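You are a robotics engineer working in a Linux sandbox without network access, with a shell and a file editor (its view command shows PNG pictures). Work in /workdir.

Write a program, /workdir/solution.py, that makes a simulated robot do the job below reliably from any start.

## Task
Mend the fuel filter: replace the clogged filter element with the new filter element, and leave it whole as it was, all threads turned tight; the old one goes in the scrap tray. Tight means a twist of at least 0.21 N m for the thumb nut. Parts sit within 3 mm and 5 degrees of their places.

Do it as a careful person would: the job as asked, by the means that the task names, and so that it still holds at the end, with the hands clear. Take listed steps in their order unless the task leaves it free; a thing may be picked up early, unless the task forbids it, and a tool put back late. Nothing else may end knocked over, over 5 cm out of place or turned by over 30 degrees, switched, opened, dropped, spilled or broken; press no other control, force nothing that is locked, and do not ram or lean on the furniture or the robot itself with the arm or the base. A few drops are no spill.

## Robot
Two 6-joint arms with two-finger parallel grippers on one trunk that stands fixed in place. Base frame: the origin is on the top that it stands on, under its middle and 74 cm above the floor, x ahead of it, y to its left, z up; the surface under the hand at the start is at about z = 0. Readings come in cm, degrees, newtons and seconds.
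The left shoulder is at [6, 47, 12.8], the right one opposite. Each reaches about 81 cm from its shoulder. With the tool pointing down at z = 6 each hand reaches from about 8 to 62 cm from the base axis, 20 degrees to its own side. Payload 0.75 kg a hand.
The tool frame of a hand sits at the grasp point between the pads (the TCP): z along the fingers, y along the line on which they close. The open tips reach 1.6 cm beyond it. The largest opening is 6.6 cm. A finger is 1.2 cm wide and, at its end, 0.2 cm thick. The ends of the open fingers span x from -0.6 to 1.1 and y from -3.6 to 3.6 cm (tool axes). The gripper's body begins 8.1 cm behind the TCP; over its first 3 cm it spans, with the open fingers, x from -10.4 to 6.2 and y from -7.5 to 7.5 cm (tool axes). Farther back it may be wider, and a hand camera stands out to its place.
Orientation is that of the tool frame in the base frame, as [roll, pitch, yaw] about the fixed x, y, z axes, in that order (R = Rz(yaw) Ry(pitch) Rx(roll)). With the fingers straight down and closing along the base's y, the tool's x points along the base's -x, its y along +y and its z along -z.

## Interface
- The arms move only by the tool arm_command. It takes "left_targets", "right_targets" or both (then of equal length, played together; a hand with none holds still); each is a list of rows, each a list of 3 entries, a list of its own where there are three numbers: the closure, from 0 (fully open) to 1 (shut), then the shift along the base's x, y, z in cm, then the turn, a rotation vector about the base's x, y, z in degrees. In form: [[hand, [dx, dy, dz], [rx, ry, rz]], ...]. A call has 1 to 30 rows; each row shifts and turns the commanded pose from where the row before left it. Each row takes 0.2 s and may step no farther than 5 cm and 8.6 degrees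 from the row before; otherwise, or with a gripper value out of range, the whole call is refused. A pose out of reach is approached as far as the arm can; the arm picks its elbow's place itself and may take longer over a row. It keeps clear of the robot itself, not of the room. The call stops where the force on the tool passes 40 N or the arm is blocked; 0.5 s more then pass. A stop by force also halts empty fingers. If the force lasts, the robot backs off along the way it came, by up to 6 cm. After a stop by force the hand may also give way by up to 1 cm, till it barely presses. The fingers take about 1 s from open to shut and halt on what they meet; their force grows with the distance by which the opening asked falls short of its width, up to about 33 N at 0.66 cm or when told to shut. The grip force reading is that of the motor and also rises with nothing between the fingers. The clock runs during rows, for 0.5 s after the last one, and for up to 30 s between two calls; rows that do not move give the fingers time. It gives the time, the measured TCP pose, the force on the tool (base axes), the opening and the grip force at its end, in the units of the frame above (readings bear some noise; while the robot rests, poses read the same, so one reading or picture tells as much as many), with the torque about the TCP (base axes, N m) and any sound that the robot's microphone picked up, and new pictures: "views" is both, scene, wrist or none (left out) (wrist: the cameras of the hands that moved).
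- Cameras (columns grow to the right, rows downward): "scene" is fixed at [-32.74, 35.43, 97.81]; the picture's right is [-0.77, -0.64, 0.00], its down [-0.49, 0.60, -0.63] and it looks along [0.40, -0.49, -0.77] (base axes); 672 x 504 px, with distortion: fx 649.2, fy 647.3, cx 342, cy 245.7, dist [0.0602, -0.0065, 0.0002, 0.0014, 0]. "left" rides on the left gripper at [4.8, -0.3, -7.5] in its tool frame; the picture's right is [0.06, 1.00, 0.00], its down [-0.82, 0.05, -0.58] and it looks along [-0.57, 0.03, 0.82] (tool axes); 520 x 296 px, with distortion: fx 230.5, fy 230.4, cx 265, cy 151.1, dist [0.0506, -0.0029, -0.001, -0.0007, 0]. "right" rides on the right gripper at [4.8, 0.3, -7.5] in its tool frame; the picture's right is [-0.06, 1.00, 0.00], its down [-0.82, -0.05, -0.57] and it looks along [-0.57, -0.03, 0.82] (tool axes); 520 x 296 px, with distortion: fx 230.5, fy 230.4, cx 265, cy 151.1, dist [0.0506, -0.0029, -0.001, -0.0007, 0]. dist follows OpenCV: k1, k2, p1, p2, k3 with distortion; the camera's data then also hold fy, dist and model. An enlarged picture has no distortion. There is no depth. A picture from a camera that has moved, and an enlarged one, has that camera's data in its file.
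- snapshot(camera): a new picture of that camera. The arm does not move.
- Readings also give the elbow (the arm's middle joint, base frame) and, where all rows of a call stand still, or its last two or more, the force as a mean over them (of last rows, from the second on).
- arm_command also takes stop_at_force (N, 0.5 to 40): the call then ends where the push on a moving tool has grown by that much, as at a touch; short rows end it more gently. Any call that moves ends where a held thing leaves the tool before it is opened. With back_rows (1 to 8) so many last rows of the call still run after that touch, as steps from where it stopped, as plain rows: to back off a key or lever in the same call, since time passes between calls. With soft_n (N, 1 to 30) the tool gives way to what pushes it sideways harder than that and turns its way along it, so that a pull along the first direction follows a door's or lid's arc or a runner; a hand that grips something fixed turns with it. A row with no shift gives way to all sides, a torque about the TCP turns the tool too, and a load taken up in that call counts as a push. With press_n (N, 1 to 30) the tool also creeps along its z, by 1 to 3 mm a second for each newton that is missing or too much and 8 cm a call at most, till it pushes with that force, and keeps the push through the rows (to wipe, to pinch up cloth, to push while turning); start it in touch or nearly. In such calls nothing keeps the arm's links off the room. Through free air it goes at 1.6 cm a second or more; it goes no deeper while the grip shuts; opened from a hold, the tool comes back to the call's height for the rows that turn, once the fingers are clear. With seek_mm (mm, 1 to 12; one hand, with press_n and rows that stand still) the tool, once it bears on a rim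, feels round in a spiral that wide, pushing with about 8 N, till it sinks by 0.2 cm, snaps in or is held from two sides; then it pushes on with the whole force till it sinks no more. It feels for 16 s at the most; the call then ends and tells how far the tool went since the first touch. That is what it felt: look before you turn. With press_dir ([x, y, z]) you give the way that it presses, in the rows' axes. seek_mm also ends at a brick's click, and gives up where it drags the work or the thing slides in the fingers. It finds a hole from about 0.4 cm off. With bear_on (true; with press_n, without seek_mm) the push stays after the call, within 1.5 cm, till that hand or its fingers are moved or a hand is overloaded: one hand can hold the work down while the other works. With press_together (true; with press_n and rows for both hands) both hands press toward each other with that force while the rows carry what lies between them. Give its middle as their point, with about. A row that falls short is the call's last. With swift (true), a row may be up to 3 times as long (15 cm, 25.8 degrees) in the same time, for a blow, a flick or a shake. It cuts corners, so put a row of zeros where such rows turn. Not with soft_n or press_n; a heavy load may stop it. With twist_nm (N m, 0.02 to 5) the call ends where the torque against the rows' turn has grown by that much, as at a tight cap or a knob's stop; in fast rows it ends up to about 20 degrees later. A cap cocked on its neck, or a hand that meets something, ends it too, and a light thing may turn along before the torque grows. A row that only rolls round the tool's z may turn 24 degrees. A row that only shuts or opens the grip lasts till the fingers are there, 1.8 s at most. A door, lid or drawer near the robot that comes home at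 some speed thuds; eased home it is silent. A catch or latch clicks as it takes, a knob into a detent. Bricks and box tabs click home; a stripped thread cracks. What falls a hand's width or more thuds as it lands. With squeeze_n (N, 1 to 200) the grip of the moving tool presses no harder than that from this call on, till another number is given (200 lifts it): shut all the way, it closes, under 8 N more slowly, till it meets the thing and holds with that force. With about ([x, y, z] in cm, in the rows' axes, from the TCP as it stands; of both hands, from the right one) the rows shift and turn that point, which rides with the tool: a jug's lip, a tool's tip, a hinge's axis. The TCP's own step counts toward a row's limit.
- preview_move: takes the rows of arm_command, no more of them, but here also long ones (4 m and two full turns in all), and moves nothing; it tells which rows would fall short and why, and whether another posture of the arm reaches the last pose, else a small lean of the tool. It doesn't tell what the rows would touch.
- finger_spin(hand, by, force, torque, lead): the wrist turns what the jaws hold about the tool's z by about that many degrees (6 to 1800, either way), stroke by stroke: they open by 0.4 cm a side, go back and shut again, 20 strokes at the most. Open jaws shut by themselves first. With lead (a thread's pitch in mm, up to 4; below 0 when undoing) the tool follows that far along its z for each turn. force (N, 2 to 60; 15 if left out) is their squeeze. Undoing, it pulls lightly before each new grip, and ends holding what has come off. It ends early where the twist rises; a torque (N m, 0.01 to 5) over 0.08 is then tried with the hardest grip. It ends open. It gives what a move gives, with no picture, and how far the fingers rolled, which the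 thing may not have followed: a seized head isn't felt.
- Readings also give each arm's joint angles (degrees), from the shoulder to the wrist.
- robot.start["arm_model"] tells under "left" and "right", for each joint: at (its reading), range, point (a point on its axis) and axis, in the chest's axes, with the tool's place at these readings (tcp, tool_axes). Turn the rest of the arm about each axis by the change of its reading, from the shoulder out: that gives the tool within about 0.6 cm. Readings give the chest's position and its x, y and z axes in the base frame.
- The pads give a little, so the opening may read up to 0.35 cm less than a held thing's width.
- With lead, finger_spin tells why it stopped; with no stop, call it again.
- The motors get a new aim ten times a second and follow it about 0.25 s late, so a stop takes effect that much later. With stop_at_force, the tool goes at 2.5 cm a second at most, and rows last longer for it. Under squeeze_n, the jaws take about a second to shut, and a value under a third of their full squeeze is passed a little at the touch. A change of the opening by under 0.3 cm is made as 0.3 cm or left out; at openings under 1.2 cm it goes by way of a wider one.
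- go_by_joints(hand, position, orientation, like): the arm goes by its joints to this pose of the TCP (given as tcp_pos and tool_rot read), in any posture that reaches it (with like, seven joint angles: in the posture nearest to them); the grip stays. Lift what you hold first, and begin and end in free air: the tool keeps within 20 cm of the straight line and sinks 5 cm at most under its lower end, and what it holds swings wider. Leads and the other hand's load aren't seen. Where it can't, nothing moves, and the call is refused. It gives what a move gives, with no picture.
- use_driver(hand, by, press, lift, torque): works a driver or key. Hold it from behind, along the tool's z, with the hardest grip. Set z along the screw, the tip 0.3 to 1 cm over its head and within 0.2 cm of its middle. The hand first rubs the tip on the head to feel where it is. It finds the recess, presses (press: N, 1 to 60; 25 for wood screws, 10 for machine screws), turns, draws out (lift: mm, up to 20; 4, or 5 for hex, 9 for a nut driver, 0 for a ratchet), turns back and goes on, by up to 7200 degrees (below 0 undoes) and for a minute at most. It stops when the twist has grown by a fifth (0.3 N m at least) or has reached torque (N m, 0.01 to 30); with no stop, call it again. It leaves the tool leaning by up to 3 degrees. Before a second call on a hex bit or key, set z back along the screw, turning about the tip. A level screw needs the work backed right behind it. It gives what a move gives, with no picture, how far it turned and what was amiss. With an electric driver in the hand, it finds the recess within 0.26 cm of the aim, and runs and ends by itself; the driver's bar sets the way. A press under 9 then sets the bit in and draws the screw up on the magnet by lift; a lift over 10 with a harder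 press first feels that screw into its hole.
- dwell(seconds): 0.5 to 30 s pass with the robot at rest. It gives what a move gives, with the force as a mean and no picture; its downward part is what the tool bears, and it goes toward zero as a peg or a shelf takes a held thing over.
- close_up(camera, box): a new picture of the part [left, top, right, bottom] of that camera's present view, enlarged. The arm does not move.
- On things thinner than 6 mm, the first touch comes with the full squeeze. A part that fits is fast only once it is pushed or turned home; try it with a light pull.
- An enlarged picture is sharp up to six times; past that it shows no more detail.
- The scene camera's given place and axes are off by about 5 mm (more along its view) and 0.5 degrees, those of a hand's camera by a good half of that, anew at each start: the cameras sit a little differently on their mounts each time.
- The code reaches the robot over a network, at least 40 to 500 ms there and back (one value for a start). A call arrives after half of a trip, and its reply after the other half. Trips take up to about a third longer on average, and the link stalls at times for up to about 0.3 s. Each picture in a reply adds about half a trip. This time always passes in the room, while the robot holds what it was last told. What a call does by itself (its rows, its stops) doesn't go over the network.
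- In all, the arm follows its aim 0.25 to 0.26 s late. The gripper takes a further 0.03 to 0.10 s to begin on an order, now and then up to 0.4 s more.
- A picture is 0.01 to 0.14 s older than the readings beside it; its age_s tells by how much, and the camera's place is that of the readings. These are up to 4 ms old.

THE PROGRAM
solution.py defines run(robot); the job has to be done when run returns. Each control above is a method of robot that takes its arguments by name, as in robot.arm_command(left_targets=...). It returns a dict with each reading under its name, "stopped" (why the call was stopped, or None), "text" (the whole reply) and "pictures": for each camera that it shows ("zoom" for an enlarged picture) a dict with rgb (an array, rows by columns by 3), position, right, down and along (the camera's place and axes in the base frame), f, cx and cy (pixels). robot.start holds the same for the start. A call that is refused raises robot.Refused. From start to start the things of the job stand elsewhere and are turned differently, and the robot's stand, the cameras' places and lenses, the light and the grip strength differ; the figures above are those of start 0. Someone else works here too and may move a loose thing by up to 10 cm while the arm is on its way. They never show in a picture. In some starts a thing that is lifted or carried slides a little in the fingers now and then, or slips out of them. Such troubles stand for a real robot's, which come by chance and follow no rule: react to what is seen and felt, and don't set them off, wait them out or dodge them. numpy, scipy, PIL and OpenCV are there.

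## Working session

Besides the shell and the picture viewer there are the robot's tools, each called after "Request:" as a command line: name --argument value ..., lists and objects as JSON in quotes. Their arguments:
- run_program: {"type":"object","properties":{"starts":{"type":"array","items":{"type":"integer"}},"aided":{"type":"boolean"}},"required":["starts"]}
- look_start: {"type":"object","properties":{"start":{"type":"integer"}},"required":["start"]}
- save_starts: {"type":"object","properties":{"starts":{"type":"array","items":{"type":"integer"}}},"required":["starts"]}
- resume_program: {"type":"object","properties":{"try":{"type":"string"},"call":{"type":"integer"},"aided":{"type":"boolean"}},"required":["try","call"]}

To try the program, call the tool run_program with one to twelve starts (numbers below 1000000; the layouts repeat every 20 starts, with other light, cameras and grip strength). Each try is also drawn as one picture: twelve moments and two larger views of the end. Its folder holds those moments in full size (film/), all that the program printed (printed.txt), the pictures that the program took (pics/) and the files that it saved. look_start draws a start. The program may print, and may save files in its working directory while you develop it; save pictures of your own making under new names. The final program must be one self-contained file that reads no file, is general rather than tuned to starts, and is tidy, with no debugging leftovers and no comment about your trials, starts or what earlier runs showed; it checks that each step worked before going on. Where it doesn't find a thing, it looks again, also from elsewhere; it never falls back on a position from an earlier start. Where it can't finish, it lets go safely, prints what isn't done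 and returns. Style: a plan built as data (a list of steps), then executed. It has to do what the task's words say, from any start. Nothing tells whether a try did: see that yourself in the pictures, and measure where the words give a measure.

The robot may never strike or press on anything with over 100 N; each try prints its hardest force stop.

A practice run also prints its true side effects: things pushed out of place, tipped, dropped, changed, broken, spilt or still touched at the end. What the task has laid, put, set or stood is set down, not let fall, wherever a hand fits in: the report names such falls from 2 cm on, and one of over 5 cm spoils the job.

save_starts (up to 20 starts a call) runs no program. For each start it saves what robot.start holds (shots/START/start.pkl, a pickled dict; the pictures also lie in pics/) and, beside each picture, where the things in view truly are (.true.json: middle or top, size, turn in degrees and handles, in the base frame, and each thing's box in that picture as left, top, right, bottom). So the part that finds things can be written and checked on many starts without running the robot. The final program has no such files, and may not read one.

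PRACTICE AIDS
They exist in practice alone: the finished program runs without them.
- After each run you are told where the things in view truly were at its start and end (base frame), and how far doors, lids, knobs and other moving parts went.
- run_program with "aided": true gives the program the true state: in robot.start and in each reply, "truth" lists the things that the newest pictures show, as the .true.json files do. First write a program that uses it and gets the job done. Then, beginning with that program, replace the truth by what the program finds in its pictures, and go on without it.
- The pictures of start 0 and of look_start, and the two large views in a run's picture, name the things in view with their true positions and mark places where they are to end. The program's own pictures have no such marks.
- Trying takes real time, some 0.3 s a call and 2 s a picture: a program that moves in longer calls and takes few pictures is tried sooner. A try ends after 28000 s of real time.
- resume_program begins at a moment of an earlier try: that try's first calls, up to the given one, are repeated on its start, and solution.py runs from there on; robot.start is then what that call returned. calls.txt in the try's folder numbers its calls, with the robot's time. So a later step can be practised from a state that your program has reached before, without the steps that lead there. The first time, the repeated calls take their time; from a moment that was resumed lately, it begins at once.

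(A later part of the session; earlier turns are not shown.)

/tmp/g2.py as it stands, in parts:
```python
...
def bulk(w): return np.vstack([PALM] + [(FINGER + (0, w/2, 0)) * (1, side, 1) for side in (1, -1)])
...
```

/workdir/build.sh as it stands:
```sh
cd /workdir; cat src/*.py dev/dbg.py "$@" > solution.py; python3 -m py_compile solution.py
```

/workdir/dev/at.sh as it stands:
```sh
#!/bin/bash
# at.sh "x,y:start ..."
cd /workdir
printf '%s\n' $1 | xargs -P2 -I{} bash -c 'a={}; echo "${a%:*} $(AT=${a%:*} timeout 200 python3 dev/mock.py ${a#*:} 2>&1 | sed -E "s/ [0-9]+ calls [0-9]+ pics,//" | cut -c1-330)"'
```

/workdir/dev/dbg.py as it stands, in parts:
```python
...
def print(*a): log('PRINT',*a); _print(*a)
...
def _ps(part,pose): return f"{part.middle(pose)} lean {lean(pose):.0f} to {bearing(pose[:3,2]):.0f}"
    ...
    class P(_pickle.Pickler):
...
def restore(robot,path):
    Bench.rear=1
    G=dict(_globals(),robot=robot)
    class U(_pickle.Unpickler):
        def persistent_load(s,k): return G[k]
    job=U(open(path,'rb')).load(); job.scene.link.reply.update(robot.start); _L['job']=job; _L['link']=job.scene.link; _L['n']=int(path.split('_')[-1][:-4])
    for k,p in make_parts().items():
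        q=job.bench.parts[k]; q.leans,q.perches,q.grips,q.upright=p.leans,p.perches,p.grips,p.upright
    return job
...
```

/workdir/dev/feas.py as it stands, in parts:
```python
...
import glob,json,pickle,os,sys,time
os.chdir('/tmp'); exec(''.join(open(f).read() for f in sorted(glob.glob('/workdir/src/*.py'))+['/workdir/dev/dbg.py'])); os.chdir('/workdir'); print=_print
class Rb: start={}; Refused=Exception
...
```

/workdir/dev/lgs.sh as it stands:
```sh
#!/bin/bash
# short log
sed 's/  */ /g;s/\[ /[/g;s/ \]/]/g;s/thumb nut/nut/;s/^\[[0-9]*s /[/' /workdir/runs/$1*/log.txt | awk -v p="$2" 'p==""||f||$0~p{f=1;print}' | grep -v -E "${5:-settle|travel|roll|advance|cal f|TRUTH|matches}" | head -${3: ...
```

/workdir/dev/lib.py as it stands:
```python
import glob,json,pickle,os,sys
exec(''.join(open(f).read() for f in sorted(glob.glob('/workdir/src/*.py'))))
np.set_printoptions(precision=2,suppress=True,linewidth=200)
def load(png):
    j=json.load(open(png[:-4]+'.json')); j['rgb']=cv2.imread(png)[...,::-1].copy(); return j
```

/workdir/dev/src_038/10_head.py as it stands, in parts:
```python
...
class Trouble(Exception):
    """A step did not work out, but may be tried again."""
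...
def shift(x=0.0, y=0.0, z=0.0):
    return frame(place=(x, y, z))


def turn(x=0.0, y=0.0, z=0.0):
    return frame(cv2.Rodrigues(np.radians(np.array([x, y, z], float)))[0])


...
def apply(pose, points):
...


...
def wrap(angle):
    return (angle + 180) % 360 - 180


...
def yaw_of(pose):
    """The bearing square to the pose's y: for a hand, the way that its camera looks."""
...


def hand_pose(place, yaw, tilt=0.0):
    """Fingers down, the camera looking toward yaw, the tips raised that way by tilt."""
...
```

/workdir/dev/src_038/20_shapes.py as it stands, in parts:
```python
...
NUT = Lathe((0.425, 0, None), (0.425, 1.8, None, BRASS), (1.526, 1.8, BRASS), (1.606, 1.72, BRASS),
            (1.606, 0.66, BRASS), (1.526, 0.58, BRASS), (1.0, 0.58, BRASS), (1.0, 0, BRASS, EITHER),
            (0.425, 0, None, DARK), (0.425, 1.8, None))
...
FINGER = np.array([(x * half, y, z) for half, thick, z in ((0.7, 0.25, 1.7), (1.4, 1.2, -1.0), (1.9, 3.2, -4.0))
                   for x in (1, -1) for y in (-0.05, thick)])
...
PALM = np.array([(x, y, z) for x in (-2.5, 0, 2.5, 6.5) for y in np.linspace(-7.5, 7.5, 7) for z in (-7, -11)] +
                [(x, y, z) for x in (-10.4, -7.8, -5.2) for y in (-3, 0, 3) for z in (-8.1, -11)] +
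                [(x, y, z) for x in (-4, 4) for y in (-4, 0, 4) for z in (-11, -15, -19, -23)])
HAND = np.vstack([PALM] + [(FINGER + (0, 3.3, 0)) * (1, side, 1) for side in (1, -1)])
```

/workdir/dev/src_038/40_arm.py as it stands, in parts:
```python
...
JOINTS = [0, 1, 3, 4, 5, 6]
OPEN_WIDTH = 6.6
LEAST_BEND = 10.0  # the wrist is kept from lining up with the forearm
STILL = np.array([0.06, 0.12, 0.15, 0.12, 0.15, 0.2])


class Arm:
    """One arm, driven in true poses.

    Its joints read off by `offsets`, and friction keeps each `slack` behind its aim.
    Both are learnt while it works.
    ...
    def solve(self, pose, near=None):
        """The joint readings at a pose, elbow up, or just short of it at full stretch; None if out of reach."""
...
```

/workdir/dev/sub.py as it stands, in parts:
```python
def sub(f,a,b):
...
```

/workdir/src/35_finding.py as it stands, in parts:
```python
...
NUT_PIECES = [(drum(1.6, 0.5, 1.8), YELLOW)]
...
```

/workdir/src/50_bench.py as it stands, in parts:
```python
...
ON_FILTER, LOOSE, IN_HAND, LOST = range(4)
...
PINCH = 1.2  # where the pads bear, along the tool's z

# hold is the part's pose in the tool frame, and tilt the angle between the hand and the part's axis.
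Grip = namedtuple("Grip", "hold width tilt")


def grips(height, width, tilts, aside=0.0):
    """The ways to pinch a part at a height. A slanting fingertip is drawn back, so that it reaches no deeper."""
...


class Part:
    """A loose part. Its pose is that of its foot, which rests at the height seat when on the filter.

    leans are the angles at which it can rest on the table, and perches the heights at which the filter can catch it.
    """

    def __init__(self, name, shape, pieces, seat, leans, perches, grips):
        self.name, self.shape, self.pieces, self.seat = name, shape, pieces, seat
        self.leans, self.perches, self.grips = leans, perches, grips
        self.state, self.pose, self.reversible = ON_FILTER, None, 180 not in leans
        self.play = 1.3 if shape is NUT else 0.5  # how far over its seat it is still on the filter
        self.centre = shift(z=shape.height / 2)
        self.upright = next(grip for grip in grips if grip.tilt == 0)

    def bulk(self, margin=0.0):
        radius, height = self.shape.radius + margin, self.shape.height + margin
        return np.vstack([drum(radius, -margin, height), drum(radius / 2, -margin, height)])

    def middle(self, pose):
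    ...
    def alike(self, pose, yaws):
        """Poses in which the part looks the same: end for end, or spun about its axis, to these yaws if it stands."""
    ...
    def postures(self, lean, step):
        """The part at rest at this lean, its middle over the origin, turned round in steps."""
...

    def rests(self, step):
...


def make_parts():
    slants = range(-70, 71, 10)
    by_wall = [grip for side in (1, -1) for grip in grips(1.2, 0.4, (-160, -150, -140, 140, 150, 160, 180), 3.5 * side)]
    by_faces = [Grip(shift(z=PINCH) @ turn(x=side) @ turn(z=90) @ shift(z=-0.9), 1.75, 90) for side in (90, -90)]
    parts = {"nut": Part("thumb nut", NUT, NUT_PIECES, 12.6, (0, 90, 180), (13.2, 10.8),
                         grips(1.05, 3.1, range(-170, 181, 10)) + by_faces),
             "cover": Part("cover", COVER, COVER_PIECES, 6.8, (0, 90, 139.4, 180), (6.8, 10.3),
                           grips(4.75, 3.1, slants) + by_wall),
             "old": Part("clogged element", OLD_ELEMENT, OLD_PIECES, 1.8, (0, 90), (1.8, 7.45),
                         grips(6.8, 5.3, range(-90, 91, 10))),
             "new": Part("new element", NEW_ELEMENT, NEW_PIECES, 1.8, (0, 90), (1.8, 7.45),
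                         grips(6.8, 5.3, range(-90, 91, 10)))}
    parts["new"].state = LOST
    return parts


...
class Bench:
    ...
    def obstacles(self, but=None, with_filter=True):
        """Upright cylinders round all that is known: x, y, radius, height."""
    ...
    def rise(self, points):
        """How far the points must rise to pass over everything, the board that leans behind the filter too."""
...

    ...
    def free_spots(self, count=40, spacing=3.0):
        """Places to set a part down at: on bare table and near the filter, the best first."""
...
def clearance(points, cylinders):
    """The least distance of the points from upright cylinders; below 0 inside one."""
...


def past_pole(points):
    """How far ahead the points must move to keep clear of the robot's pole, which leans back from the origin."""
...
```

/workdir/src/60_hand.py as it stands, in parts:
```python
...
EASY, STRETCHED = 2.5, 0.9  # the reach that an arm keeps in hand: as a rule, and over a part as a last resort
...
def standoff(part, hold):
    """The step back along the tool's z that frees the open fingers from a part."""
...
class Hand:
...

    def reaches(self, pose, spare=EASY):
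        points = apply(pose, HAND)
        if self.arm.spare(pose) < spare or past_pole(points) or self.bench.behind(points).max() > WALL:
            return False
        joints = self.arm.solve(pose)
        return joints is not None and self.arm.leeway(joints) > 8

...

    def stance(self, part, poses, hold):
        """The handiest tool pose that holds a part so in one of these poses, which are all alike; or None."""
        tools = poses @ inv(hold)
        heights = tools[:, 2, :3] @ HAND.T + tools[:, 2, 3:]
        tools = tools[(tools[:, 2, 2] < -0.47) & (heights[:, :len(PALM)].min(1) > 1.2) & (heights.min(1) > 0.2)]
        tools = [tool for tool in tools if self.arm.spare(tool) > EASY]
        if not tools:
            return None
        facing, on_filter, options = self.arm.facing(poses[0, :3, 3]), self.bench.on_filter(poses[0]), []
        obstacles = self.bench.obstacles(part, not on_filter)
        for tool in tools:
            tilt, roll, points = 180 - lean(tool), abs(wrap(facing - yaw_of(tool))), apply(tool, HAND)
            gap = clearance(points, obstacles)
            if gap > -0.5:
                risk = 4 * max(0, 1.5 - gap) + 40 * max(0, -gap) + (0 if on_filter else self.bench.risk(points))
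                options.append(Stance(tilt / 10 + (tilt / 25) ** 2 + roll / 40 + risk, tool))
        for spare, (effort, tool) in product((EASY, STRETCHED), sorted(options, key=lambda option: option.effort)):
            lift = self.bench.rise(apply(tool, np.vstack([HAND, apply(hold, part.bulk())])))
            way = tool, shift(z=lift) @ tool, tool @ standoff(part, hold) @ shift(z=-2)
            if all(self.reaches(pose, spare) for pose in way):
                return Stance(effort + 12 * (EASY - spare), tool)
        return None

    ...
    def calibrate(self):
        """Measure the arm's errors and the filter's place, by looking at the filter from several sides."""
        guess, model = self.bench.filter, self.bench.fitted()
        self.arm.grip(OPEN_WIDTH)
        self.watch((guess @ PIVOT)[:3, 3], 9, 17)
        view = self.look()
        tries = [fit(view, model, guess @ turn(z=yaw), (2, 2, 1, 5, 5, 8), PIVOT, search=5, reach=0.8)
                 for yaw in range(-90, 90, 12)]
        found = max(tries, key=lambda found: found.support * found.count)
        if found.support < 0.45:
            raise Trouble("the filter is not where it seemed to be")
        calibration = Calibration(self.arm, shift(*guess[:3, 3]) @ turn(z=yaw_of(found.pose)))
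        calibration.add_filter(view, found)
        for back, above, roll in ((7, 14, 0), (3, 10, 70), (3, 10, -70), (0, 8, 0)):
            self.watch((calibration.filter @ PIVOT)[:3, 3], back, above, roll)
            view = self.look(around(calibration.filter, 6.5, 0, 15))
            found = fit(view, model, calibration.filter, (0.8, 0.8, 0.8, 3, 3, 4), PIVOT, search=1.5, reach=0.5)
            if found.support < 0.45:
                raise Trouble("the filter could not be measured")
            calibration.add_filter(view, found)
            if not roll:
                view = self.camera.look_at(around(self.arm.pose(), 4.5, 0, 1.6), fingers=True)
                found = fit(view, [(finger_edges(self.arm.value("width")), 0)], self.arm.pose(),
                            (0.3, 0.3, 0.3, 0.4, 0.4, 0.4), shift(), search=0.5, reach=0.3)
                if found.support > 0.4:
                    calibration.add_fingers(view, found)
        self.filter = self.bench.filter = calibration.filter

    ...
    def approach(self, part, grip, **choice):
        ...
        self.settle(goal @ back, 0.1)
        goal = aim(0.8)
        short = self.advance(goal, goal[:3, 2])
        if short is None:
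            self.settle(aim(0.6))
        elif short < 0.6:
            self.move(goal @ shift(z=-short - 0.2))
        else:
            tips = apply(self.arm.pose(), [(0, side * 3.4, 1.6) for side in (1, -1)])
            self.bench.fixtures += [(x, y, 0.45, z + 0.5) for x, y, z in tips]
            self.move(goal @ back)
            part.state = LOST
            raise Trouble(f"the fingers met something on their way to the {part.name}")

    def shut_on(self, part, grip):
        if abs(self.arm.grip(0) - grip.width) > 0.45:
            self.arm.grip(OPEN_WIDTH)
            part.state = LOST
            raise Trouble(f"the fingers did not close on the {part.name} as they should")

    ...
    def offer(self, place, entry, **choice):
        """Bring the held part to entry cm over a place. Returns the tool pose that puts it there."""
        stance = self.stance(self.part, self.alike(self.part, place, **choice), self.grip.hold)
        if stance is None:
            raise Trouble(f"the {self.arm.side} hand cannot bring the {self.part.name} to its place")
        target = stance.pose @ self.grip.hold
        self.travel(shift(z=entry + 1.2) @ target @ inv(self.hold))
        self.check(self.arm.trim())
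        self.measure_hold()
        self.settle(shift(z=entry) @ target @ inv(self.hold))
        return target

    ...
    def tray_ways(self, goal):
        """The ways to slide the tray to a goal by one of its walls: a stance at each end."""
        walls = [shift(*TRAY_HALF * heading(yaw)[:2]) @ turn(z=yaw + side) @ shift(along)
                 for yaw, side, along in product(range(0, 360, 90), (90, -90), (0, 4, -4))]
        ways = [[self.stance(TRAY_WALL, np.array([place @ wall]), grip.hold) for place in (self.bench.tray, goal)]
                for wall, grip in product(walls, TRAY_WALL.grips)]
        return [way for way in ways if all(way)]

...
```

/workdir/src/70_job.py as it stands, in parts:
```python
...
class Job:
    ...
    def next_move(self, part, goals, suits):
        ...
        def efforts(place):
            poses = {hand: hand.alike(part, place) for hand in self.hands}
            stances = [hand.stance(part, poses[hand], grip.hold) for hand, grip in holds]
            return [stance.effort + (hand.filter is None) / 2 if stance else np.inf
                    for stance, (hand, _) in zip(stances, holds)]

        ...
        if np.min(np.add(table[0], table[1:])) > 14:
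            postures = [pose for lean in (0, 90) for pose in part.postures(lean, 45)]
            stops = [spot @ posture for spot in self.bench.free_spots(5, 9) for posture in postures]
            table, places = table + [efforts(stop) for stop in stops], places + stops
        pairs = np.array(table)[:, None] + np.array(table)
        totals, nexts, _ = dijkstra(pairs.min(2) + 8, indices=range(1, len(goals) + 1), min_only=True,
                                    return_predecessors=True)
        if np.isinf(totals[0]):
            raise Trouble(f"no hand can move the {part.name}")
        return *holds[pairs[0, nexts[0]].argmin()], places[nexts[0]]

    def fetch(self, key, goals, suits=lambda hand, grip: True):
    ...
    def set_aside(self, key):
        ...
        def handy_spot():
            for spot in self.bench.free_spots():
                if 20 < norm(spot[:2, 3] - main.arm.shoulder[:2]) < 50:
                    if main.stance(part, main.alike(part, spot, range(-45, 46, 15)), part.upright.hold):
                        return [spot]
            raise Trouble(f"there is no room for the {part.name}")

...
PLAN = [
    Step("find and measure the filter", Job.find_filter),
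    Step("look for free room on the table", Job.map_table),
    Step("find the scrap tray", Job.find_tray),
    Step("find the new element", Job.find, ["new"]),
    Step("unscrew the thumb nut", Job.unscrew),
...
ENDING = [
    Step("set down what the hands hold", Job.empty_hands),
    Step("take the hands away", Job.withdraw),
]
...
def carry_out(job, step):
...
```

View /workdir/pics/m.png

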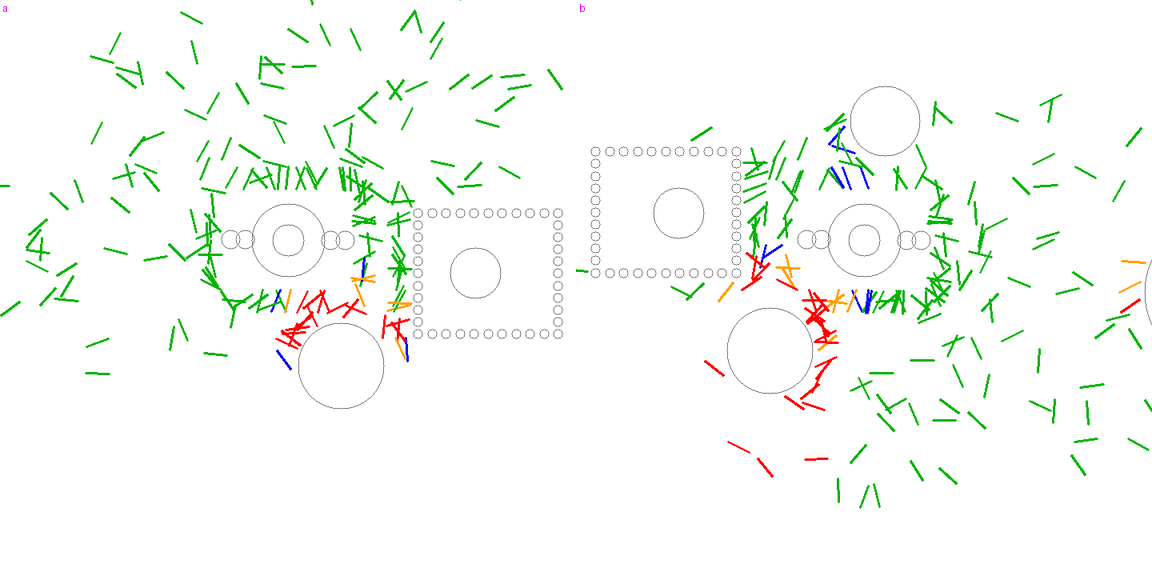

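```bash
cd /workdir && cat > /tmp/g4.py <<'E'
exec(open('/tmp/g2.py').read().split("for path in sys")[0])
job=restore(Rb,'runs/049_start3000/state_284.pkl'); b=job.bench; p=b.parts['nut']; h=job.hands[1]; HAND=bulk(4.8)
print(h.arm.limits.T)
for m in ((2,-5.7,1.6),(-2,-5.7,1.6),(4.3,-4.3,1.6)):
  p.state=LOST; ob=b.obstacles(); print(m); rows=[]
  for yaw in range(0,360,15):
    for tilt in range(-60,61,10):
        t=hand_pose(m,yaw,tilt)@shift(z=-PINCH); P=apply(t,HAND)
        if P[:len(PALM),2].min()<1.2 or P[:,2].min()<.2: continue
        g=clearance(P,ob); pp=past_pole(P)
        if g>-.5 and pp<1:
            q=h.arm.solve(t); up=shift(z=b.rise(P))@t; bk=t@shift(z=-7)
            rows.append(f"  yaw {yaw} tilt {tilt} gap {g:.1f} pole {pp:.1f} q {None if q is None else q.round()} reach {[bool(h.reaches(x)) for x in (t,up,bk)]} up-pole {past_pole(apply(up,HAND)):.1f}")
  print('\n'.join(rows[:14]))
E
python3 /tmp/g4.py
```

```text
[[-175. -104.    2. -175.   10. -175.]
 [ 175.   70.  178.  175.  126.  175.]]
(2, -5.7, 1.6)

(-2, -5.7, 1.6)
  yaw 90 tilt 50 gap 0.4 pole 0.0 q None reach [False, False, True] up-pole 0.0
  yaw 270 tilt -40 gap 0.4 pole 0.0 q None reach [False, True, False] up-pole 0.0
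(4.3, -4.3, 1.6)
```

```bash
cd /workdir && cp -r src dev/src_050 && python3 - <<'E'
exec(open('dev/sub.py').read())
sub('src/20_shapes.py','''HAND = np.vstack([PALM] + [(FINGER + (0, 3.3, 0)) * (1, side, 1) for side in (1, -1)])
''','''OPEN_WIDTH = 6.6


def hand_bulk(opening):
    return np.vstack([PALM] + [(FINGER + (0, opening / 2, 0)) * (1, side, 1) for side in (1, -1)])


HAND = hand_bulk(OPEN_WIDTH)
''')
sub('src/40_arm.py','OPEN_WIDTH = 6.6\n','')
sub('src/50_bench.py','''# hold is the part's pose in the tool frame, and tilt the angle between the hand and the part's axis.
Grip = namedtuple("Grip", "hold width tilt")
''','''# hold is the part's pose in the tool frame, and tilt the angle between the hand and the part's axis: None if askew.
Grip = namedtuple("Grip", "hold width tilt opening", defaults=[OPEN_WIDTH])
''')
sub('src/50_bench.py','''    leans are the angles at which it can rest on the table, and perches the heights at which the filter can catch it.
    """

    def __init__(self, name, shape, pieces, seat, leans, perches, grips):
        self.name, self.shape, self.pieces, self.seat = name, shape, pieces, seat
        self.leans, self.perches, self.grips = leans, perches, grips
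''','''    leans are the angles at which it can rest on the table, and perches the heights at which the filter can catch it.
    makeshifts are grips that serve only to get it out of a tight corner.
    """

    def __init__(self, name, shape, pieces, seat, leans, perches, grips, makeshifts=()):
        self.name, self.shape, self.pieces, self.seat = name, shape, pieces, seat
        self.leans, self.perches, self.grips, self.makeshifts = leans, perches, grips, makeshifts
''')
sub('src/50_bench.py','''    by_faces = [Grip(shift(z=PINCH) @ turn(x=side) @ turn(z=90) @ shift(z=-0.9), 1.75, 90) for side in (90, -90)]
    parts = {"nut": Part("thumb nut", NUT, NUT_PIECES, 12.6, (0, 90, 180), (13.2, 10.8),
                         grips(1.05, 3.1, range(-170, 181, 10)) + by_faces),
''','''    by_rim = grips(1.05, 3.1, range(-170, 181, 10))
    by_faces = [Grip(shift(z=PINCH) @ turn(x=side) @ turn(z=90) @ shift(z=-0.9), 1.75, 90) for side in (90, -90)]
    askew = [Grip(shift(z=PINCH) @ inv(hand_pose((0, 0, 0), yaw, tilt)) @ turn(x=90) @ shift(z=-0.9), 1.75, None)
             for yaw in range(0, 360, 15) for tilt in range(-30, 51, 10)]
    parts = {"nut": Part("thumb nut", NUT, NUT_PIECES, 12.6, (0, 90, 180), (13.2, 10.8), by_rim + by_faces,
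                         [grip._replace(opening=4.8) for grip in by_rim + askew]),
''')
sub('src/60_hand.py','''    def reaches(self, pose, spare=EASY):
        points = apply(pose, HAND)
''','''    def reaches(self, pose, spare=EASY, bulk=HAND):
        points = apply(pose, bulk)
''')
sub('src/60_hand.py','''    def stance(self, part, poses, hold):
        """The handiest tool pose that holds a part so in one of these poses, which are all alike; or None."""
        tools = poses @ inv(hold)
        heights = tools[:, 2, :3] @ HAND.T + tools[:, 2, 3:]
''','''    def stance(self, part, poses, grip):
        """The handiest tool pose that grips a part so in one of these poses, which are all alike; or None."""
        tools, bulk = poses @ inv(grip.hold), hand_bulk(grip.opening)
        heights = tools[:, 2, :3] @ bulk.T + tools[:, 2, 3:]
''')
sub('src/60_hand.py','abs(wrap(facing - yaw_of(tool))), apply(tool, HAND)','abs(wrap(facing - yaw_of(tool))), apply(tool, bulk)')
sub('src/60_hand.py','''            lift = self.bench.rise(apply(tool, np.vstack([HAND, apply(hold, part.bulk())])))
            way = tool, shift(z=lift) @ tool, tool @ standoff(part, hold) @ shift(z=-2)
            if all(self.reaches(pose, spare) for pose in way):
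''','''            lift = self.bench.rise(apply(tool, np.vstack([HAND, apply(grip.hold, part.bulk())])))
            way = tool, shift(z=lift) @ tool, tool @ standoff(part, grip.hold) @ shift(z=-2)
            if all(self.reaches(pose, spare, bulk) for pose in way):
''')
sub('src/60_hand.py','''        self.arm.grip(OPEN_WIDTH)
        if part.state == ON_FILTER:
            part.pose = self.filter @ shift(z=part.seat)
        stance = self.stance(part, self.alike(part, part.pose, **choice), grip.hold)
''','''        self.arm.grip(grip.opening)
        if part.state == ON_FILTER:
            part.pose = self.filter @ shift(z=part.seat)
        stance = self.stance(part, self.alike(part, part.pose, **choice), grip)
''')
sub('src/60_hand.py','[(0, side * 3.4, 1.6) for side in (1, -1)]','[(0, side * (grip.opening / 2 + 0.1), 1.6) for side in (1, -1)]')
sub('src/60_hand.py','''        if abs(self.arm.grip(0) - grip.width) > 0.45:
            self.arm.grip(OPEN_WIDTH)
''','''        if not -0.45 < self.arm.grip(0) - grip.width < (2 if grip.tilt is None else 0.45):
            self.arm.grip(grip.opening)
''')
sub('src/60_hand.py','self.alike(self.part, place, **choice), self.grip.hold)','self.alike(self.part, place, **choice), self.grip)')
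sub('src/60_hand.py','np.array([place @ wall]), grip.hold)','np.array([place @ wall]), grip)')
sub('src/70_job.py','hand.stance(part, poses[hand], grip.hold)','hand.stance(part, poses[hand], grip)')
sub('src/70_job.py','range(-45, 46, 15)), part.upright.hold)','range(-45, 46, 15)), part.upright)')
sub('src/70_job.py','''            raise Trouble(f"no hand can move the {part.name}")
        return *holds[pairs[0, nexts[0]].argmin()], places[nexts[0]]
''','''            return self.makeshift_move(part)
        return *holds[pairs[0, nexts[0]].argmin()], places[nexts[0]]

    def makeshift_move(self, part):
        """A hand, a grip and a free place for a part that lies where no proper grip gets at it."""
        stops = [spot @ posture for spot in self.bench.free_spots(5, 9) for posture in part.rests(45)]
        ways = [(hand.stance(part, hand.alike(part, part.pose), grip), hand, grip)
                for hand, grip in product(self.hands, part.makeshifts) if part.state == LOOSE]
        for stance, hand, grip in sorted((way for way in ways if way[0]), key=lambda way: way[0].effort):
            for stop in stops:
                there = hand.stance(part, hand.alike(part, stop), grip)
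                if there and there.effort < stance.effort + 3:
                    return hand, grip, stop
        raise Trouble(f"no hand can move the {part.name}")
''')
sub('dev/dbg.py','q.leans,q.perches,q.grips,q.upright=p.leans,p.perches,p.grips,p.upright','q.leans,q.perches,q.grips,q.upright,q.makeshifts=p.leans,p.perches,p.grips,p.upright,p.makeshifts')
E
grep -n "stance(" src/*.py | cut -c1-150; cat dev/t9.py; cat dev/stage2.py
```

```text
src/60_hand.py:115:    def stance(self, part, poses, grip):
src/60_hand.py:252:        stance = self.stance(part, self.alike(part, part.pose, **choice), grip)
src/60_hand.py:299:        stance = self.stance(self.part, self.alike(self.part, place, **choice), self.grip)
src/60_hand.py:348:        ways = [[self.stance(TRAY_WALL, np.array([place @ wall]), grip) for place in (self.bench.tray, goal)]
src/70_job.py:146:            stances = [hand.stance(part, poses[hand], grip) for hand, grip in holds]
src/70_job.py:171:        ways = [(hand.stance(part, hand.alike(part, part.pose), grip), hand, grip)
src/70_job.py:175:                there = hand.stance(part, hand.alike(part, stop), grip)
src/70_job.py:215:                    if main.stance(part, main.alike(part, spot, range(-45, 46, 15)), part.upright):
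_nearest=Job.nearest
def _far(self,point): return self.hands[1] if self.main is None else _nearest(self,point)
Job.nearest=_far
def _lay(job,key,lean_,only=None,slopes=None):
    part=job.bench.parts[key]; G=part.grips; A=Part.alike
    def goals():
        return [spot@p for spot in job.bench.free_spots(4,9) for p in part.postures(lean_,60)]
    if only: part.grips=[g for g in G if g.width==only]
    if slopes: Part.alike=lambda s,pose,yaws:(lambda r: r if abs(pose[2,2])>.85 else r[[k for k in range(len(r)) if k%5 in slopes]])(A(s,pose,yaws))
    try:
        hand,spot=job.fetch(key,goals); log('  tool',hand.arm.pose()[:3,:3].round(2).tolist()); hand.set_down(spot)
    finally: part.grips=G; Part.alike=A
    job.find(key)
def _try(title,action,*parts):
    return Step(title,action,parts)
STAGE=PLAN[:8]+[_try('lay nut 90',_lay,'nut',90),_try('nut faces',_lay,'nut',90,1.75),_try('nut faces lean',_lay,'nut',90,1.75,(3,4)),_try('nut lean',_lay,'nut',90,3.1,(1,2)),_try('nut back',_lay,'nut',0),
  _try('lay cover 90',_lay,'cover',90),_try('cover lean',_lay,'cover',90,3.1,(3,4)),_try('cover back',_lay,'cover',0),
  _try('lay new 90',_lay,'new',90),_try('new lean',_lay,'new',90,None,(3,4))]+PLAN[8:]
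ATTEMPTS=3
def run(robot):
    job=Job(robot)
    for step in STAGE:
        if not carry_out(job,step): carry_out(job,ENDING[0])
    carry_out(job,ENDING[1])
```

```bash
cd /workdir && cat > dev/t11.py <<'E'
def run(robot):
    job=restore(robot,'/workdir/runs/045_start241/state_420.pkl'); job.bench.rear=1
    if not hasattr(job.bench,'tray_home'): job.bench.tray_home=job.bench.tray
    for step in PLAN[10:]+ENDING:
        if not carry_out(job,step): print('failed',step.title); break
E
./build.sh dev/t11.py && dev/at.sh "13,5:19 12,-10:0"
```

```text
12,-10 0 716s leaflet 9.0 pole 0.0 cpu 8 calr (0,-21) r0 (26,-20) r20 (15,10) r0 r0 r0
13,5 19 780s leaflet 9.0 pole 0.0 cpu 9 call calr (26,15) l0 (0,18) r10 (10,-18) l0 l0 l0
```

Request:
resume_program --try "045_start241" --call 420 --aided true

```text
start 241: the program ran to its end; ended at 969 s after 101 calls; force stops 2, the hardest at 55 N; side effects: ws filter nut is still touched; picture: runs/051_start241/film.png
truly, at the start (base frame, cm): new filter element middle [37.2, -13.5, 4.1], turned -56.0 degrees; filter cover middle [27.0, 5.0, 9.7], turned -90.0 degrees; thumb nut middle [27.0, 5.0, 13.5], turned -90.0 degrees; scrap top [30.0, 26.0, 0.4], turned -90.0 degrees; scrap tray middle [30.0, 26.0, 1.8], turned -90.0 degrees; valve pack middle [29.4, 41.0, 1.1], turned 180.0 degrees; leaflet middle [59.1, -1.4, 13.3], turned -94.0 degrees; ball bearing middle [3.4, 9.0, 0.7], turned -97.0 degrees
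truly, at the end (base frame, cm): filter cover middle [26.9, 5.0, 9.7], turned -92.0 degrees; thumb nut middle [11.3, 9.2, 1.5], turned 46.0 degrees; clogged filter element middle [29.7, 26.9, 4.5], turned -66.0 degrees; scrap top [30.0, 26.0, 0.4], turned -90.0 degrees; ball bearing middle [5.0, 11.2, 0.7], turned -77.0 degrees; scrap tray middle [30.0, 26.0, 1.8], turned -90.0 degrees; valve pack middle [29.4, 41.0, 1.1], turned 180.0 degrees; duct tape middle [59.0, -50.0, 2.4], turned -30.0 degrees
start the thumb nut on its thread: the thumb nut is not where it was
start the thumb nut on its thread: the thumb nut is not where it was
start the thumb nut on its thread: the thumb nut is not where it was
start the thumb nut on its thread: the thumb nut is not where it was
start the thumb nut on its thread: the thumb nut is not where it was
start the thumb nut on its thread: the thumb nut is not where it was
start the thumb nut on its thread: the left arm was stopped
start the thumb nut on its thread: the left arm was stopped
failed start the thumb nut on its thread
```

```bash
cd /workdir && dev/lgs.sh 051_start241 "" 200 200 "cal f|matches|judge|settle" | awk 'NR<=12 || NR>44' | grep -v "travel.*tilt [0-9] \|travel.*tilt 10 " | head -60
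```

```text
[#420] ===== start the nut on its thread
[#420] next move nut left grip tilt -60 w 3.1 to [40.5 6. 1.61] lean 90 to 45 STOP cpu 7.1
[#422] travel left [4.09 9.65 7.36] tilt 32 j6 -49 err [0.24 -0.12 -0.16 0.28 -0.49 -0.27]
[#424] measure nut 2.5 False (0.22, [0.4, 0.49, -0.05, -0.18, 0.04, -1.07]) [1.94 6.17 1.61] lean 89 to 79 true [2.4, 6.1, 1.7] tilt 141 yaw 32.0
[#424] PRINT start the nut on its thread: the thumb nut is not where it was
[#432] inspected nut [1.8 6. 1.61] True [1.95 6.17 1.61] lean 90 to 79 true [2.4, 6.1, 1.7] tilt 141 yaw 32.0
[#432] next move nut left grip tilt -60 w 3.1 to [40.5 6. 1.61] lean 90 to 45 STOP cpu 7.0
[#434] travel left [4.06 9.71 7.32] tilt 33 j6 -50 err [0.23 0.07 -0.3 0.32 0.04 -0.1]
[#480] inspected nut [1.8 6.6 1.61] True [2.1 6.23 0.9] lean 0 to -2 true [2.4, 6.1, 1.7] tilt 141 yaw 32.0
[#480] next move nut left grip tilt -30 w 3.1 to [15. -6. 0.9] lean 0 to 0 STOP cpu 6.4
[#482] travel left [4.57 8.25 6.89] tilt 30 j6 90 err [0.24 0.07 -0.52 0.79 -0.03 0.19]
[#484] measure nut 2.5 False (0.38, [0.08, -0.04, -0.04, 0.14, -0.04, -0.0]) [2.1 6.23 0.9] lean 0 to -2 true [2.4, 6.1, 1.7] tilt 141 yaw 32.0
[#484] PRINT start the nut on its thread: the thumb nut is not where it was
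[#493] inspected nut [1.8 6.3 1.61] True [2.33 6.83 1.61] lean 90 to -123 true [2.4, 6.1, 1.7] tilt 141 yaw 32.0
[#493] next move nut left grip tilt -110 w 3.1 to [40.5 6. 1.61] lean 90 to -90 STOP cpu 6.5
[#495] travel left [3.69 8.91 8.17] tilt 20 j6 130 err [0.01 0.12 -0.38 0.58 0.4 -0.3]
[#497] measure nut 2.5 True (0.56, [0.23, -0.14, 0.07, -0.07, 0.05, -2.97]) [2.57 6.69 1.68] lean 90 to -126 true [2.4, 6.1, 1.7] tilt 141 yaw 32.0
[#501] measure nut 0.8 True (0.59, [-0.01, -0.06, 0.08, -0.03, 0.02, -1.61]) [2.56 6.63 1.76] lean 90 to -128 true [2.4, 6.1, 1.7] tilt 141 yaw 32.0
[#510] advance -> None n 9 end [0.13 -0.07 0.01] Fz [1, 1, 0, 2, 0, 0, 0, 0, 1] Fxy [0. 1.1]
[#511] measure nut 0.6 True (0.4, [0.0, -0.05, -0.14, 0.36, -0.27, 0.95]) [2.56 6.58 1.62] lean 90 to -127 true [2.4, 6.1, 1.7] tilt 141 yaw 32.0
[#514] TEXT ["left hand out of reach, approached as far as the arm can: row 1 (row 1: the arm would meet the robot's body; short by 0.8 cm and 1.0 degrees)"]
[#517] closed nut 3.18 29.7
[#518] TEXT ["left hand out of reach, approached as far as the arm can: row 1 (row 1: the arm would meet the robot's body; short by 0.4 cm and 0.0 degrees)"]
[#519] STOPPED arm_command stopped in row 3 (left hand): the force on the tool passed its limit at 55 N (the readings are from after the stop); the commanded pose is now the measured one
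[#519] TEXT ["left hand out of reach, approached as far as the arm can: row 2 (row 2: the arm would meet the robot's body; short by 1.4 cm and 0.0 degrees)"]
[#519] PRINT start the nut on its thread: the left arm was stopped
[#519] next move nut left grip tilt -110 w 3.1 to [40.5 6. 1.61] lean 90 to -90 STOP cpu 6.4
[#520] TEXT ["left hand out of reach, approached as far as the arm can: row 1 (row 1: the arm would meet the robot's body; short by 2.4 cm and 1.0 degrees)"]
[#521] STOPPED arm_command stopped in row 13 (left hand): the force on the tool passed its limit at 45 N (the readings are from after the stop); the commanded pose is now the measured one
[#521] PRINT start the nut on its thread: the left arm was stopped
[#521] PRINT failed start the nut on its thread
```

View /workdir/runs/051_start241/film.png

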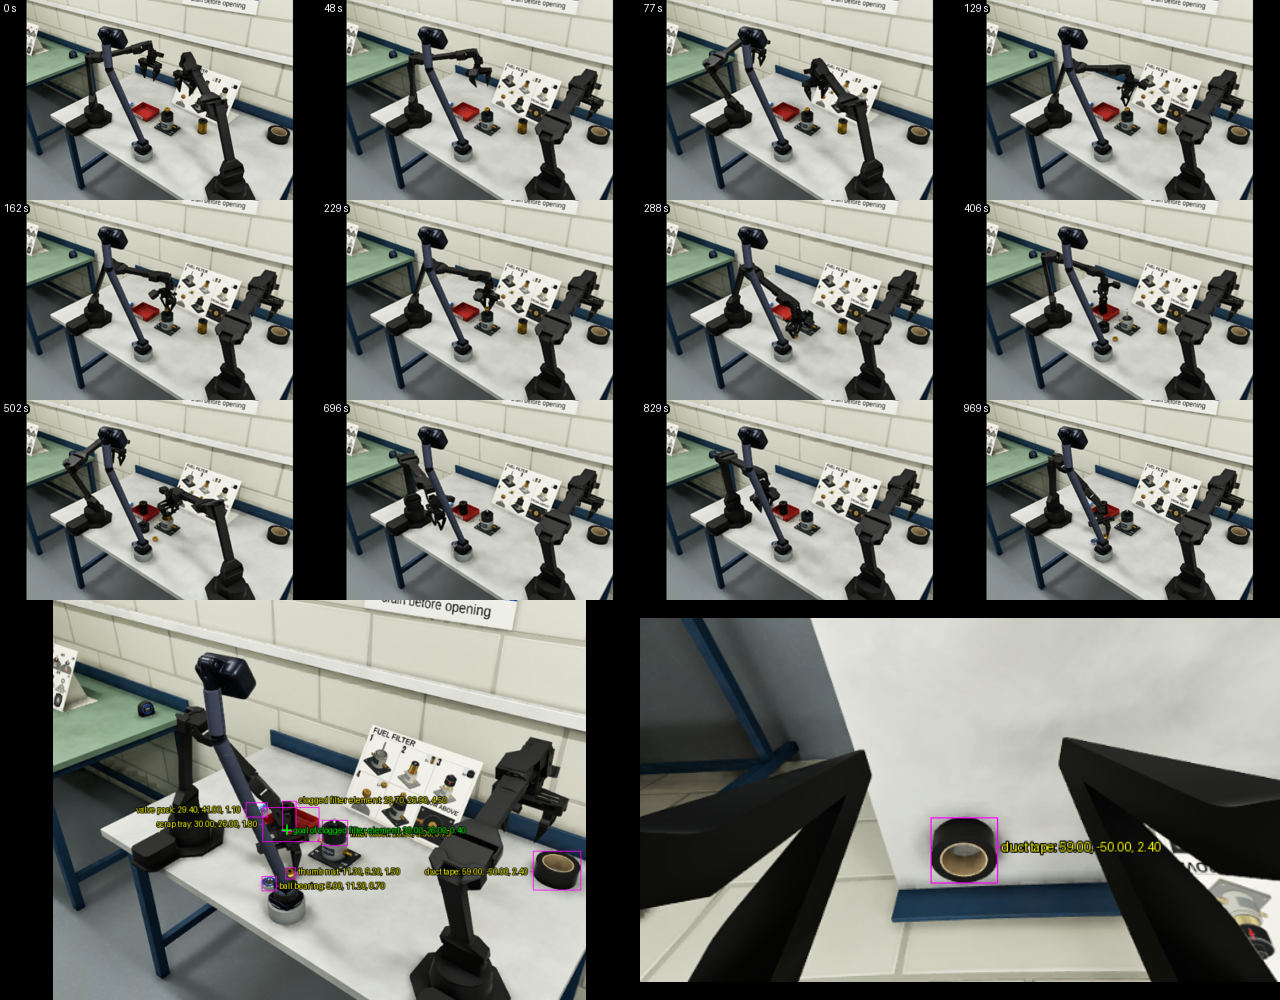

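```bash
cd /workdir && grep -c TEXT runs/0{3,4,5}*/log.txt | grep -v ":0"; grep -h TEXT runs/0{38,4,50}*/log.txt | cut -c1-220 | head; dev/lgs.sh 051_start241 "#497" 40 220 "cal f|matches|judge" | grep -E "settle|advance|hold|closed"; grep -rn "preview" dev/*.py | head -5; cat dev/pole.py | head -30
```

```text
runs/037_start225/log.txt:5
runs/042_start39/log.txt:7
runs/051_start241/log.txt:4
[500s #224] TEXT ["left hand out of reach, approached as far as the arm can: row 8 (row 8: the arm would meet the robot's body; short by 1.4 cm and 2.0 degrees)"]
[501s #225] TEXT ["left hand out of reach, approached as far as the arm can: row 1 (row 1: the arm would meet the robot's body; short by 1.7 cm and 1.0 degrees)"]
[502s #226] TEXT ["left hand out of reach, approached as far as the arm can: row 1 (row 1: the arm would meet the robot's body; short by 1.3 cm and 1.0 degrees)"]
[503s #227] TEXT ["left hand out of reach, approached as far as the arm can: row 1 (row 1: the arm would meet the robot's body; short by 0.6 cm and 1.0 degrees)"]
[504s #228] TEXT ["left hand out of reach, approached as far as the arm can: row 2 (row 2: the arm would meet the robot's body; short by 2.6 cm and 3.0 degrees)"]
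[513s #231] TEXT ["left hand out of reach, approached as far as the arm can: row 11 (row 11: the arm would meet the robot's body; short by 2.0 cm and 3.0 degrees)"]
[522s #233] TEXT ['left hand out of reach, approached as far as the arm can: row 5 (row 5: joint 6 at its end (1 is at the shoulder); short by 2.1 cm and 1.0 degrees)']
[#500] settle [0.05 0.03 -0.24 0.48 -0.08 0.21] F [0.1 -1.2 1.4]
[#510] advance -> None n 9 end [0.13 -0.07 0.01] Fz [1, 1, 0, 2, 0, 0, 0, 0, 1] Fxy [0. 1.1]
[#516] settle [-0.08 0.12 -0.13 0.35 0.16 0.09] F [-0.5 1.5 -2.3]
[#517] closed nut 3.18 29.7
dev/exp10.py:13:                r=robot.preview_move(left_targets=rows)
dev/exp11.py:12:                r=robot.preview_move(right_targets=rows)
exec(open('/workdir/dev/lib.py').read())
import re
D=[]
for x,z,yaw,t in pickle.load(open('runs/031_start0/pole.pkl','rb')):
    m=re.search(r'\(row (\d+).*?short by ([\d.]+)',t)
    if m: D.append((x,z,yaw,-25+int(m[1])-3-float(m[2])))
def gap(p,P):
    return np.hypot((P[:,0]-p[0]-p[1]*np.maximum(P[:,2],p[2])),P[:,1]).min()
def res(p): return [gap(p,apply(hand_pose((x,y,z),yaw),HAND))-p[3] for x,z,yaw,y in D]
r=least_squares(res,[3,-.4,7,4]); print(r.x); 
for d,e in zip(D,r.fun): print(np.round(d),round(e,1),end=' | ')
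```

```bash
cd /workdir && cat dev/exp10.py; grep -v cal runs/042_start39/log.txt | sed 's/  */ /g' | grep -B3 -A22 -m1 TEXT | cut -c1-170 | grep -v settle; cat runs/042_start39/printed.txt | head -8
```

```text
def run(robot):
    L=Link(robot); _L['link']=L
    A=Arm(L,'left')
    for z in (3,15,24):
        for look in (0,20,45,-20,-45,90,-90,135):
            o=''
            for d in (14,13,12,11,10,9,8,7,6,5):
                p=d*heading(50)[:2]; y=A.facing(p); yaw=230+look
                mid=hand_pose((22,20,22),y); pre=hand_pose((22,20,22),yaw); g=hand_pose((*p,z),yaw)
                rows=[]
                for a,b in ((A.reading(),mid),(mid,pre),(pre,g)):
                    s=change(a,b); rows.append([0.3,s[:3].tolist(),s[3:].tolist()])
                r=robot.preview_move(left_targets=rows)
                if 'every row' not in r['text']: o=f'{d} '+r['text'][:150]; break
            log(z,look,o)
[493s #223] judge [-16.54 11.17 1.61] lean 90 to 37 score 0.21 [0.33, 0.11, 0.16]
[493s #223] judge [-16.63 11.2 1.61] lean 90 to -105 score 0.13 [0.24, 0.12, 0.17]
[493s #223] inspected thumb nut [-15.9 10.5 1.61] False true [14.7, -13.3, 0.9] tilt 180 yaw 12.0
[500s #224] TEXT ["left hand out of reach, approached as far as the arm can: row 8 (row 8: the arm would meet the robot's body; short by 1.4 cm and 2.0 degrees)"]
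[501s #225] TEXT ["left hand out of reach, approached as far as the arm can: row 1 (row 1: the arm would meet the robot's body; short by 1.7 cm and 1.0 degrees)"]
[502s #226] TEXT ["left hand out of reach, approached as far as the arm can: row 1 (row 1: the arm would meet the robot's body; short by 1.3 cm and 1.0 degrees)"]
[503s #227] TEXT ["left hand out of reach, approached as far as the arm can: row 1 (row 1: the arm would meet the robot's body; short by 0.6 cm and 1.0 degrees)"]
[503s #227] PRINT set the thumb nut aside: the left arm did not get to [28. 47. 32.]
[504s #228] TEXT ["left hand out of reach, approached as far as the arm can: row 2 (row 2: the arm would meet the robot's body; short by 2.6 cm and 3.0 degrees)"]
[510s #230] STOPPED arm_command stopped in row 6 (left hand): the force on the tool passed its limit at 54 N (the readings are from after the stop); the commanded pose is
[510s #230] PRINT set the thumb nut aside: the left arm was stopped
[513s #231] TEXT ["left hand out of reach, approached as far as the arm can: row 11 (row 11: the arm would meet the robot's body; short by 2.0 cm and 3.0 degrees)"]
[522s #233] TEXT ['left hand out of reach, approached as far as the arm can: row 5 (row 5: joint 6 at its end (1 is at the shoulder); short by 2.1 cm and 1.0 degrees)']
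[525s #234] PRINT set the thumb nut aside: the left arm did not get to [28. 47. 32.]
[525s #234] PRINT set the thumb nut aside: the left arm cannot reach [28. 47. 32.]
[525s #234] ===== set down what the hands hold
[525s #234] ===== take the hands away
[526s #235] PRINT take the hands away: the left arm cannot reach [28. 47. 32.]
[528s #236] PRINT take the hands away: the left arm cannot reach [28. 47. 32.]
[528s #237] PRINT take the hands away: the left arm cannot reach [28. 47. 32.]
[530s #238] PRINT take the hands away: the left arm cannot reach [28. 47. 32.]
[531s #239] PRINT take the hands away: the left arm cannot reach [28. 47. 32.]
[532s #240] PRINT take the hands away: the left arm cannot reach [28. 47. 32.]
[532s #240] PRINT Not done: set the thumb nut aside; set the cover aside; put the clogged element in the scrap tray; put the new element in; put the cover on; start the t
unscrew the thumb nut: the thumb nut slipped out of the fingers
set the thumb nut aside: the fingers met something on their way to the thumb nut
set the thumb nut aside: the fingers met something on their way to the thumb nut
set the thumb nut aside: the left arm did not get to [28. 47. 32.]
set the thumb nut aside: the left arm was stopped
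set the thumb nut aside: the left arm did not get to [28. 47. 32.]
set the thumb nut aside: the left arm cannot reach [28. 47. 32.]
take the hands away: the left arm cannot reach [28. 47. 32.]
```

```bash
cd /workdir && cat > /tmp/g5.py <<'E'
exec(open('/tmp/g2.py').read().split("for path in sys")[0])
job=restore(Rb,'runs/045_start241/state_420.pkl'); b=job.bench; p=b.parts['nut']; h=job.hands[0]
p.pose=shift(2.56,6.6,0)@turn(z=-127)@p.postures(90,360)[0]; print(_ps(p,p.pose))
g=[g for g in p.makeshifts if g.tilt==-110][0]; s=h.stance(p,h.alike(p,p.pose),g); print(s.effort,s.pose, yaw_of(s.pose))
for w in (6.6,4.8,3.2):
    P=apply(s.pose,hand_bulk(w)); k=np.argsort(norm(P[:,:2]-np.c_[2.7-.37*np.maximum(P[:,2],7),0*P[:,0]],axis=1))[:3]
    print(w,past_pole(P),clearance(P,np.array(b.fixtures)),P[k].round(1).tolist())
E
python3 /tmp/g5.py; cat runs/03[01]*/log.txt 2>/dev/null | sed 's/  */ /g' | cut -c1-130 | head -30
```

```text
[2.56 6.6  1.61] lean 90 to -127
10.943215374475582 [[-0.57 -0.8  -0.21  2.86]
 [-0.75  0.6  -0.27  7.  ]
 [ 0.34  0.   -0.94  2.73]
 [ 0.    0.    0.    1.  ]] 52.99999999999997
6.6 0.0 1.719347827818523 [[0.6, 4.0, 11.5], [2.6, 2.5, 11.5], [-1.4, 5.5, 11.5]]
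4.8 0.0 1.5917762145490864 [[0.6, 4.0, 11.5], [2.6, 2.5, 11.5], [-1.4, 5.5, 11.5]]
3.2 0.0 1.5775990074395931 [[0.6, 4.0, 11.5], [2.6, 2.5, 11.5], [-1.4, 5.5, 11.5]]
[0s #0] -14 2 120 every row is in reach
[0s #0] -14 2 50 every row is in reach
[0s #0] -14 2 190 every row is in reach
[0s #0] -9 2 113 right hand would fall short: row 23, 24, 25, 26, 27, 28, 29 (row 23: the arm would meet the robot's body; short b
[0s #0] -9 2 43 right hand would fall short: row 18, 19, 20, 21, 22, 23, 24, 25, 26, 27, 28, 29 (row 18: the arm would meet the ro
[0s #0] -9 2 183 right hand would fall short: row 26, 27, 28, 29 (row 26: the arm would meet the robot's body; short by 0.4 cm and
[0s #0] -4 2 106 right hand would fall short: row 20, 21, 22, 23, 24, 25, 26, 27, 28, 29 (row 20: the arm would meet the robot's b
[0s #0] -4 2 36 right hand would fall short: row 22, 23, 24, 25, 26, 27, 28, 29 (row 22: the arm would meet the robot's body; shor
[0s #0] -4 2 176 right hand would fall short: row 19, 20, 21, 22, 23, 24, 25, 26, 27, 28, 29 (row 19: the arm would meet the robot
[0s #0] 1 2 98 right hand would fall short: row 16, 17, 18, 19, 20, 21, 22, 23, 24, 25, 26, 27, 28, 29 (row 16: the arm would meet
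[0s #0] 1 2 28 right hand would fall short: row 18, 19, 20, 21, 22, 23, 24, 25, 26, 27, 28, 29 (row 18: the arm would meet the rob
[0s #0] 1 2 168 right hand would fall short: row 18, 19, 20, 21, 22, 23, 24, 25, 26, 27, 28, 29 (row 18: the arm would meet the ro
[0s #0] 6 2 90 right hand would fall short: row 22, 23, 24, 25, 26, 27, 28, 29 (row 22: the arm would meet the robot's body; short
[0s #0] 6 2 20 right hand would fall short: row 20, 21, 22, 23, 24, 25, 26, 27, 28, 29 (row 20: the arm would meet the robot's bod
[0s #0] 6 2 160 right hand would fall short: row 21, 22, 23, 24, 25, 26, 27, 28, 29 (row 21: the arm would meet the robot's body; 
[0s #0] -14 10 120 every row is in reach
[0s #0] -14 10 50 right hand would fall short: row 20, 21, 22, 23, 24, 25, 26, 27, 28, 29 (row 20: the arm would meet the robot's 
[0s #0] -14 10 190 every row is in reach
[0s #0] -9 10 113 right hand would fall short: row 22, 23, 24, 25, 26, 27, 28, 29 (row 22: the arm would meet the robot's body; sh
[0s #0] -9 10 43 right hand would fall short: row 18, 19, 20, 21, 22, 23, 24, 25, 26, 27, 28, 29 (row 18: the arm would meet the r
[0s #0] -9 10 183 right hand would fall short: row 24, 25, 26, 27, 28, 29 (row 24: the arm would meet the robot's body; short by 1
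[0s #0] -4 10 106 right hand would fall short: row 16, 17, 18, 19, 20, 21, 22, 23, 24, 25, 26, 27, 28, 29 (row 16: the arm would m
[0s #0] -4 10 36 right hand would fall short: row 22, 23, 24, 25, 26, 27, 28, 29 (row 22: the arm would meet the robot's body; sho
[0s #0] -4 10 176 right hand would fall short: row 19, 20, 21, 22, 23, 24, 25, 26, 27, 28, 29 (row 19: the arm would meet the robo
[0s #0] 1 10 98 right hand would fall short: row 17, 18, 19, 20, 21, 22, 23, 24, 25, 26, 27, 28, 29 (row 17: the arm would meet th
[0s #0] 1 10 28 right hand would fall short: row 20, 21, 22, 23, 24, 25, 26, 27, 28, 29 (row 20: the arm would meet the robot's bo
[0s #0] 1 10 168 right hand would fall short: row 21, 22, 23, 24, 25, 26, 27, 28, 29 (row 21: the arm would meet the robot's body;
[0s #0] 6 10 90 right hand would fall short: row 26, 27, 28, 29 (row 26: the arm would meet the robot's body; short by 1.3 cm and 
[0s #0] 6 10 20 every row is in reach
[0s #0] 6 10 160 right hand would fall short: row 21, 22, 23, 24, 25, 26, 27, 28, 29 (row 21: the arm would meet the robot's body;
```

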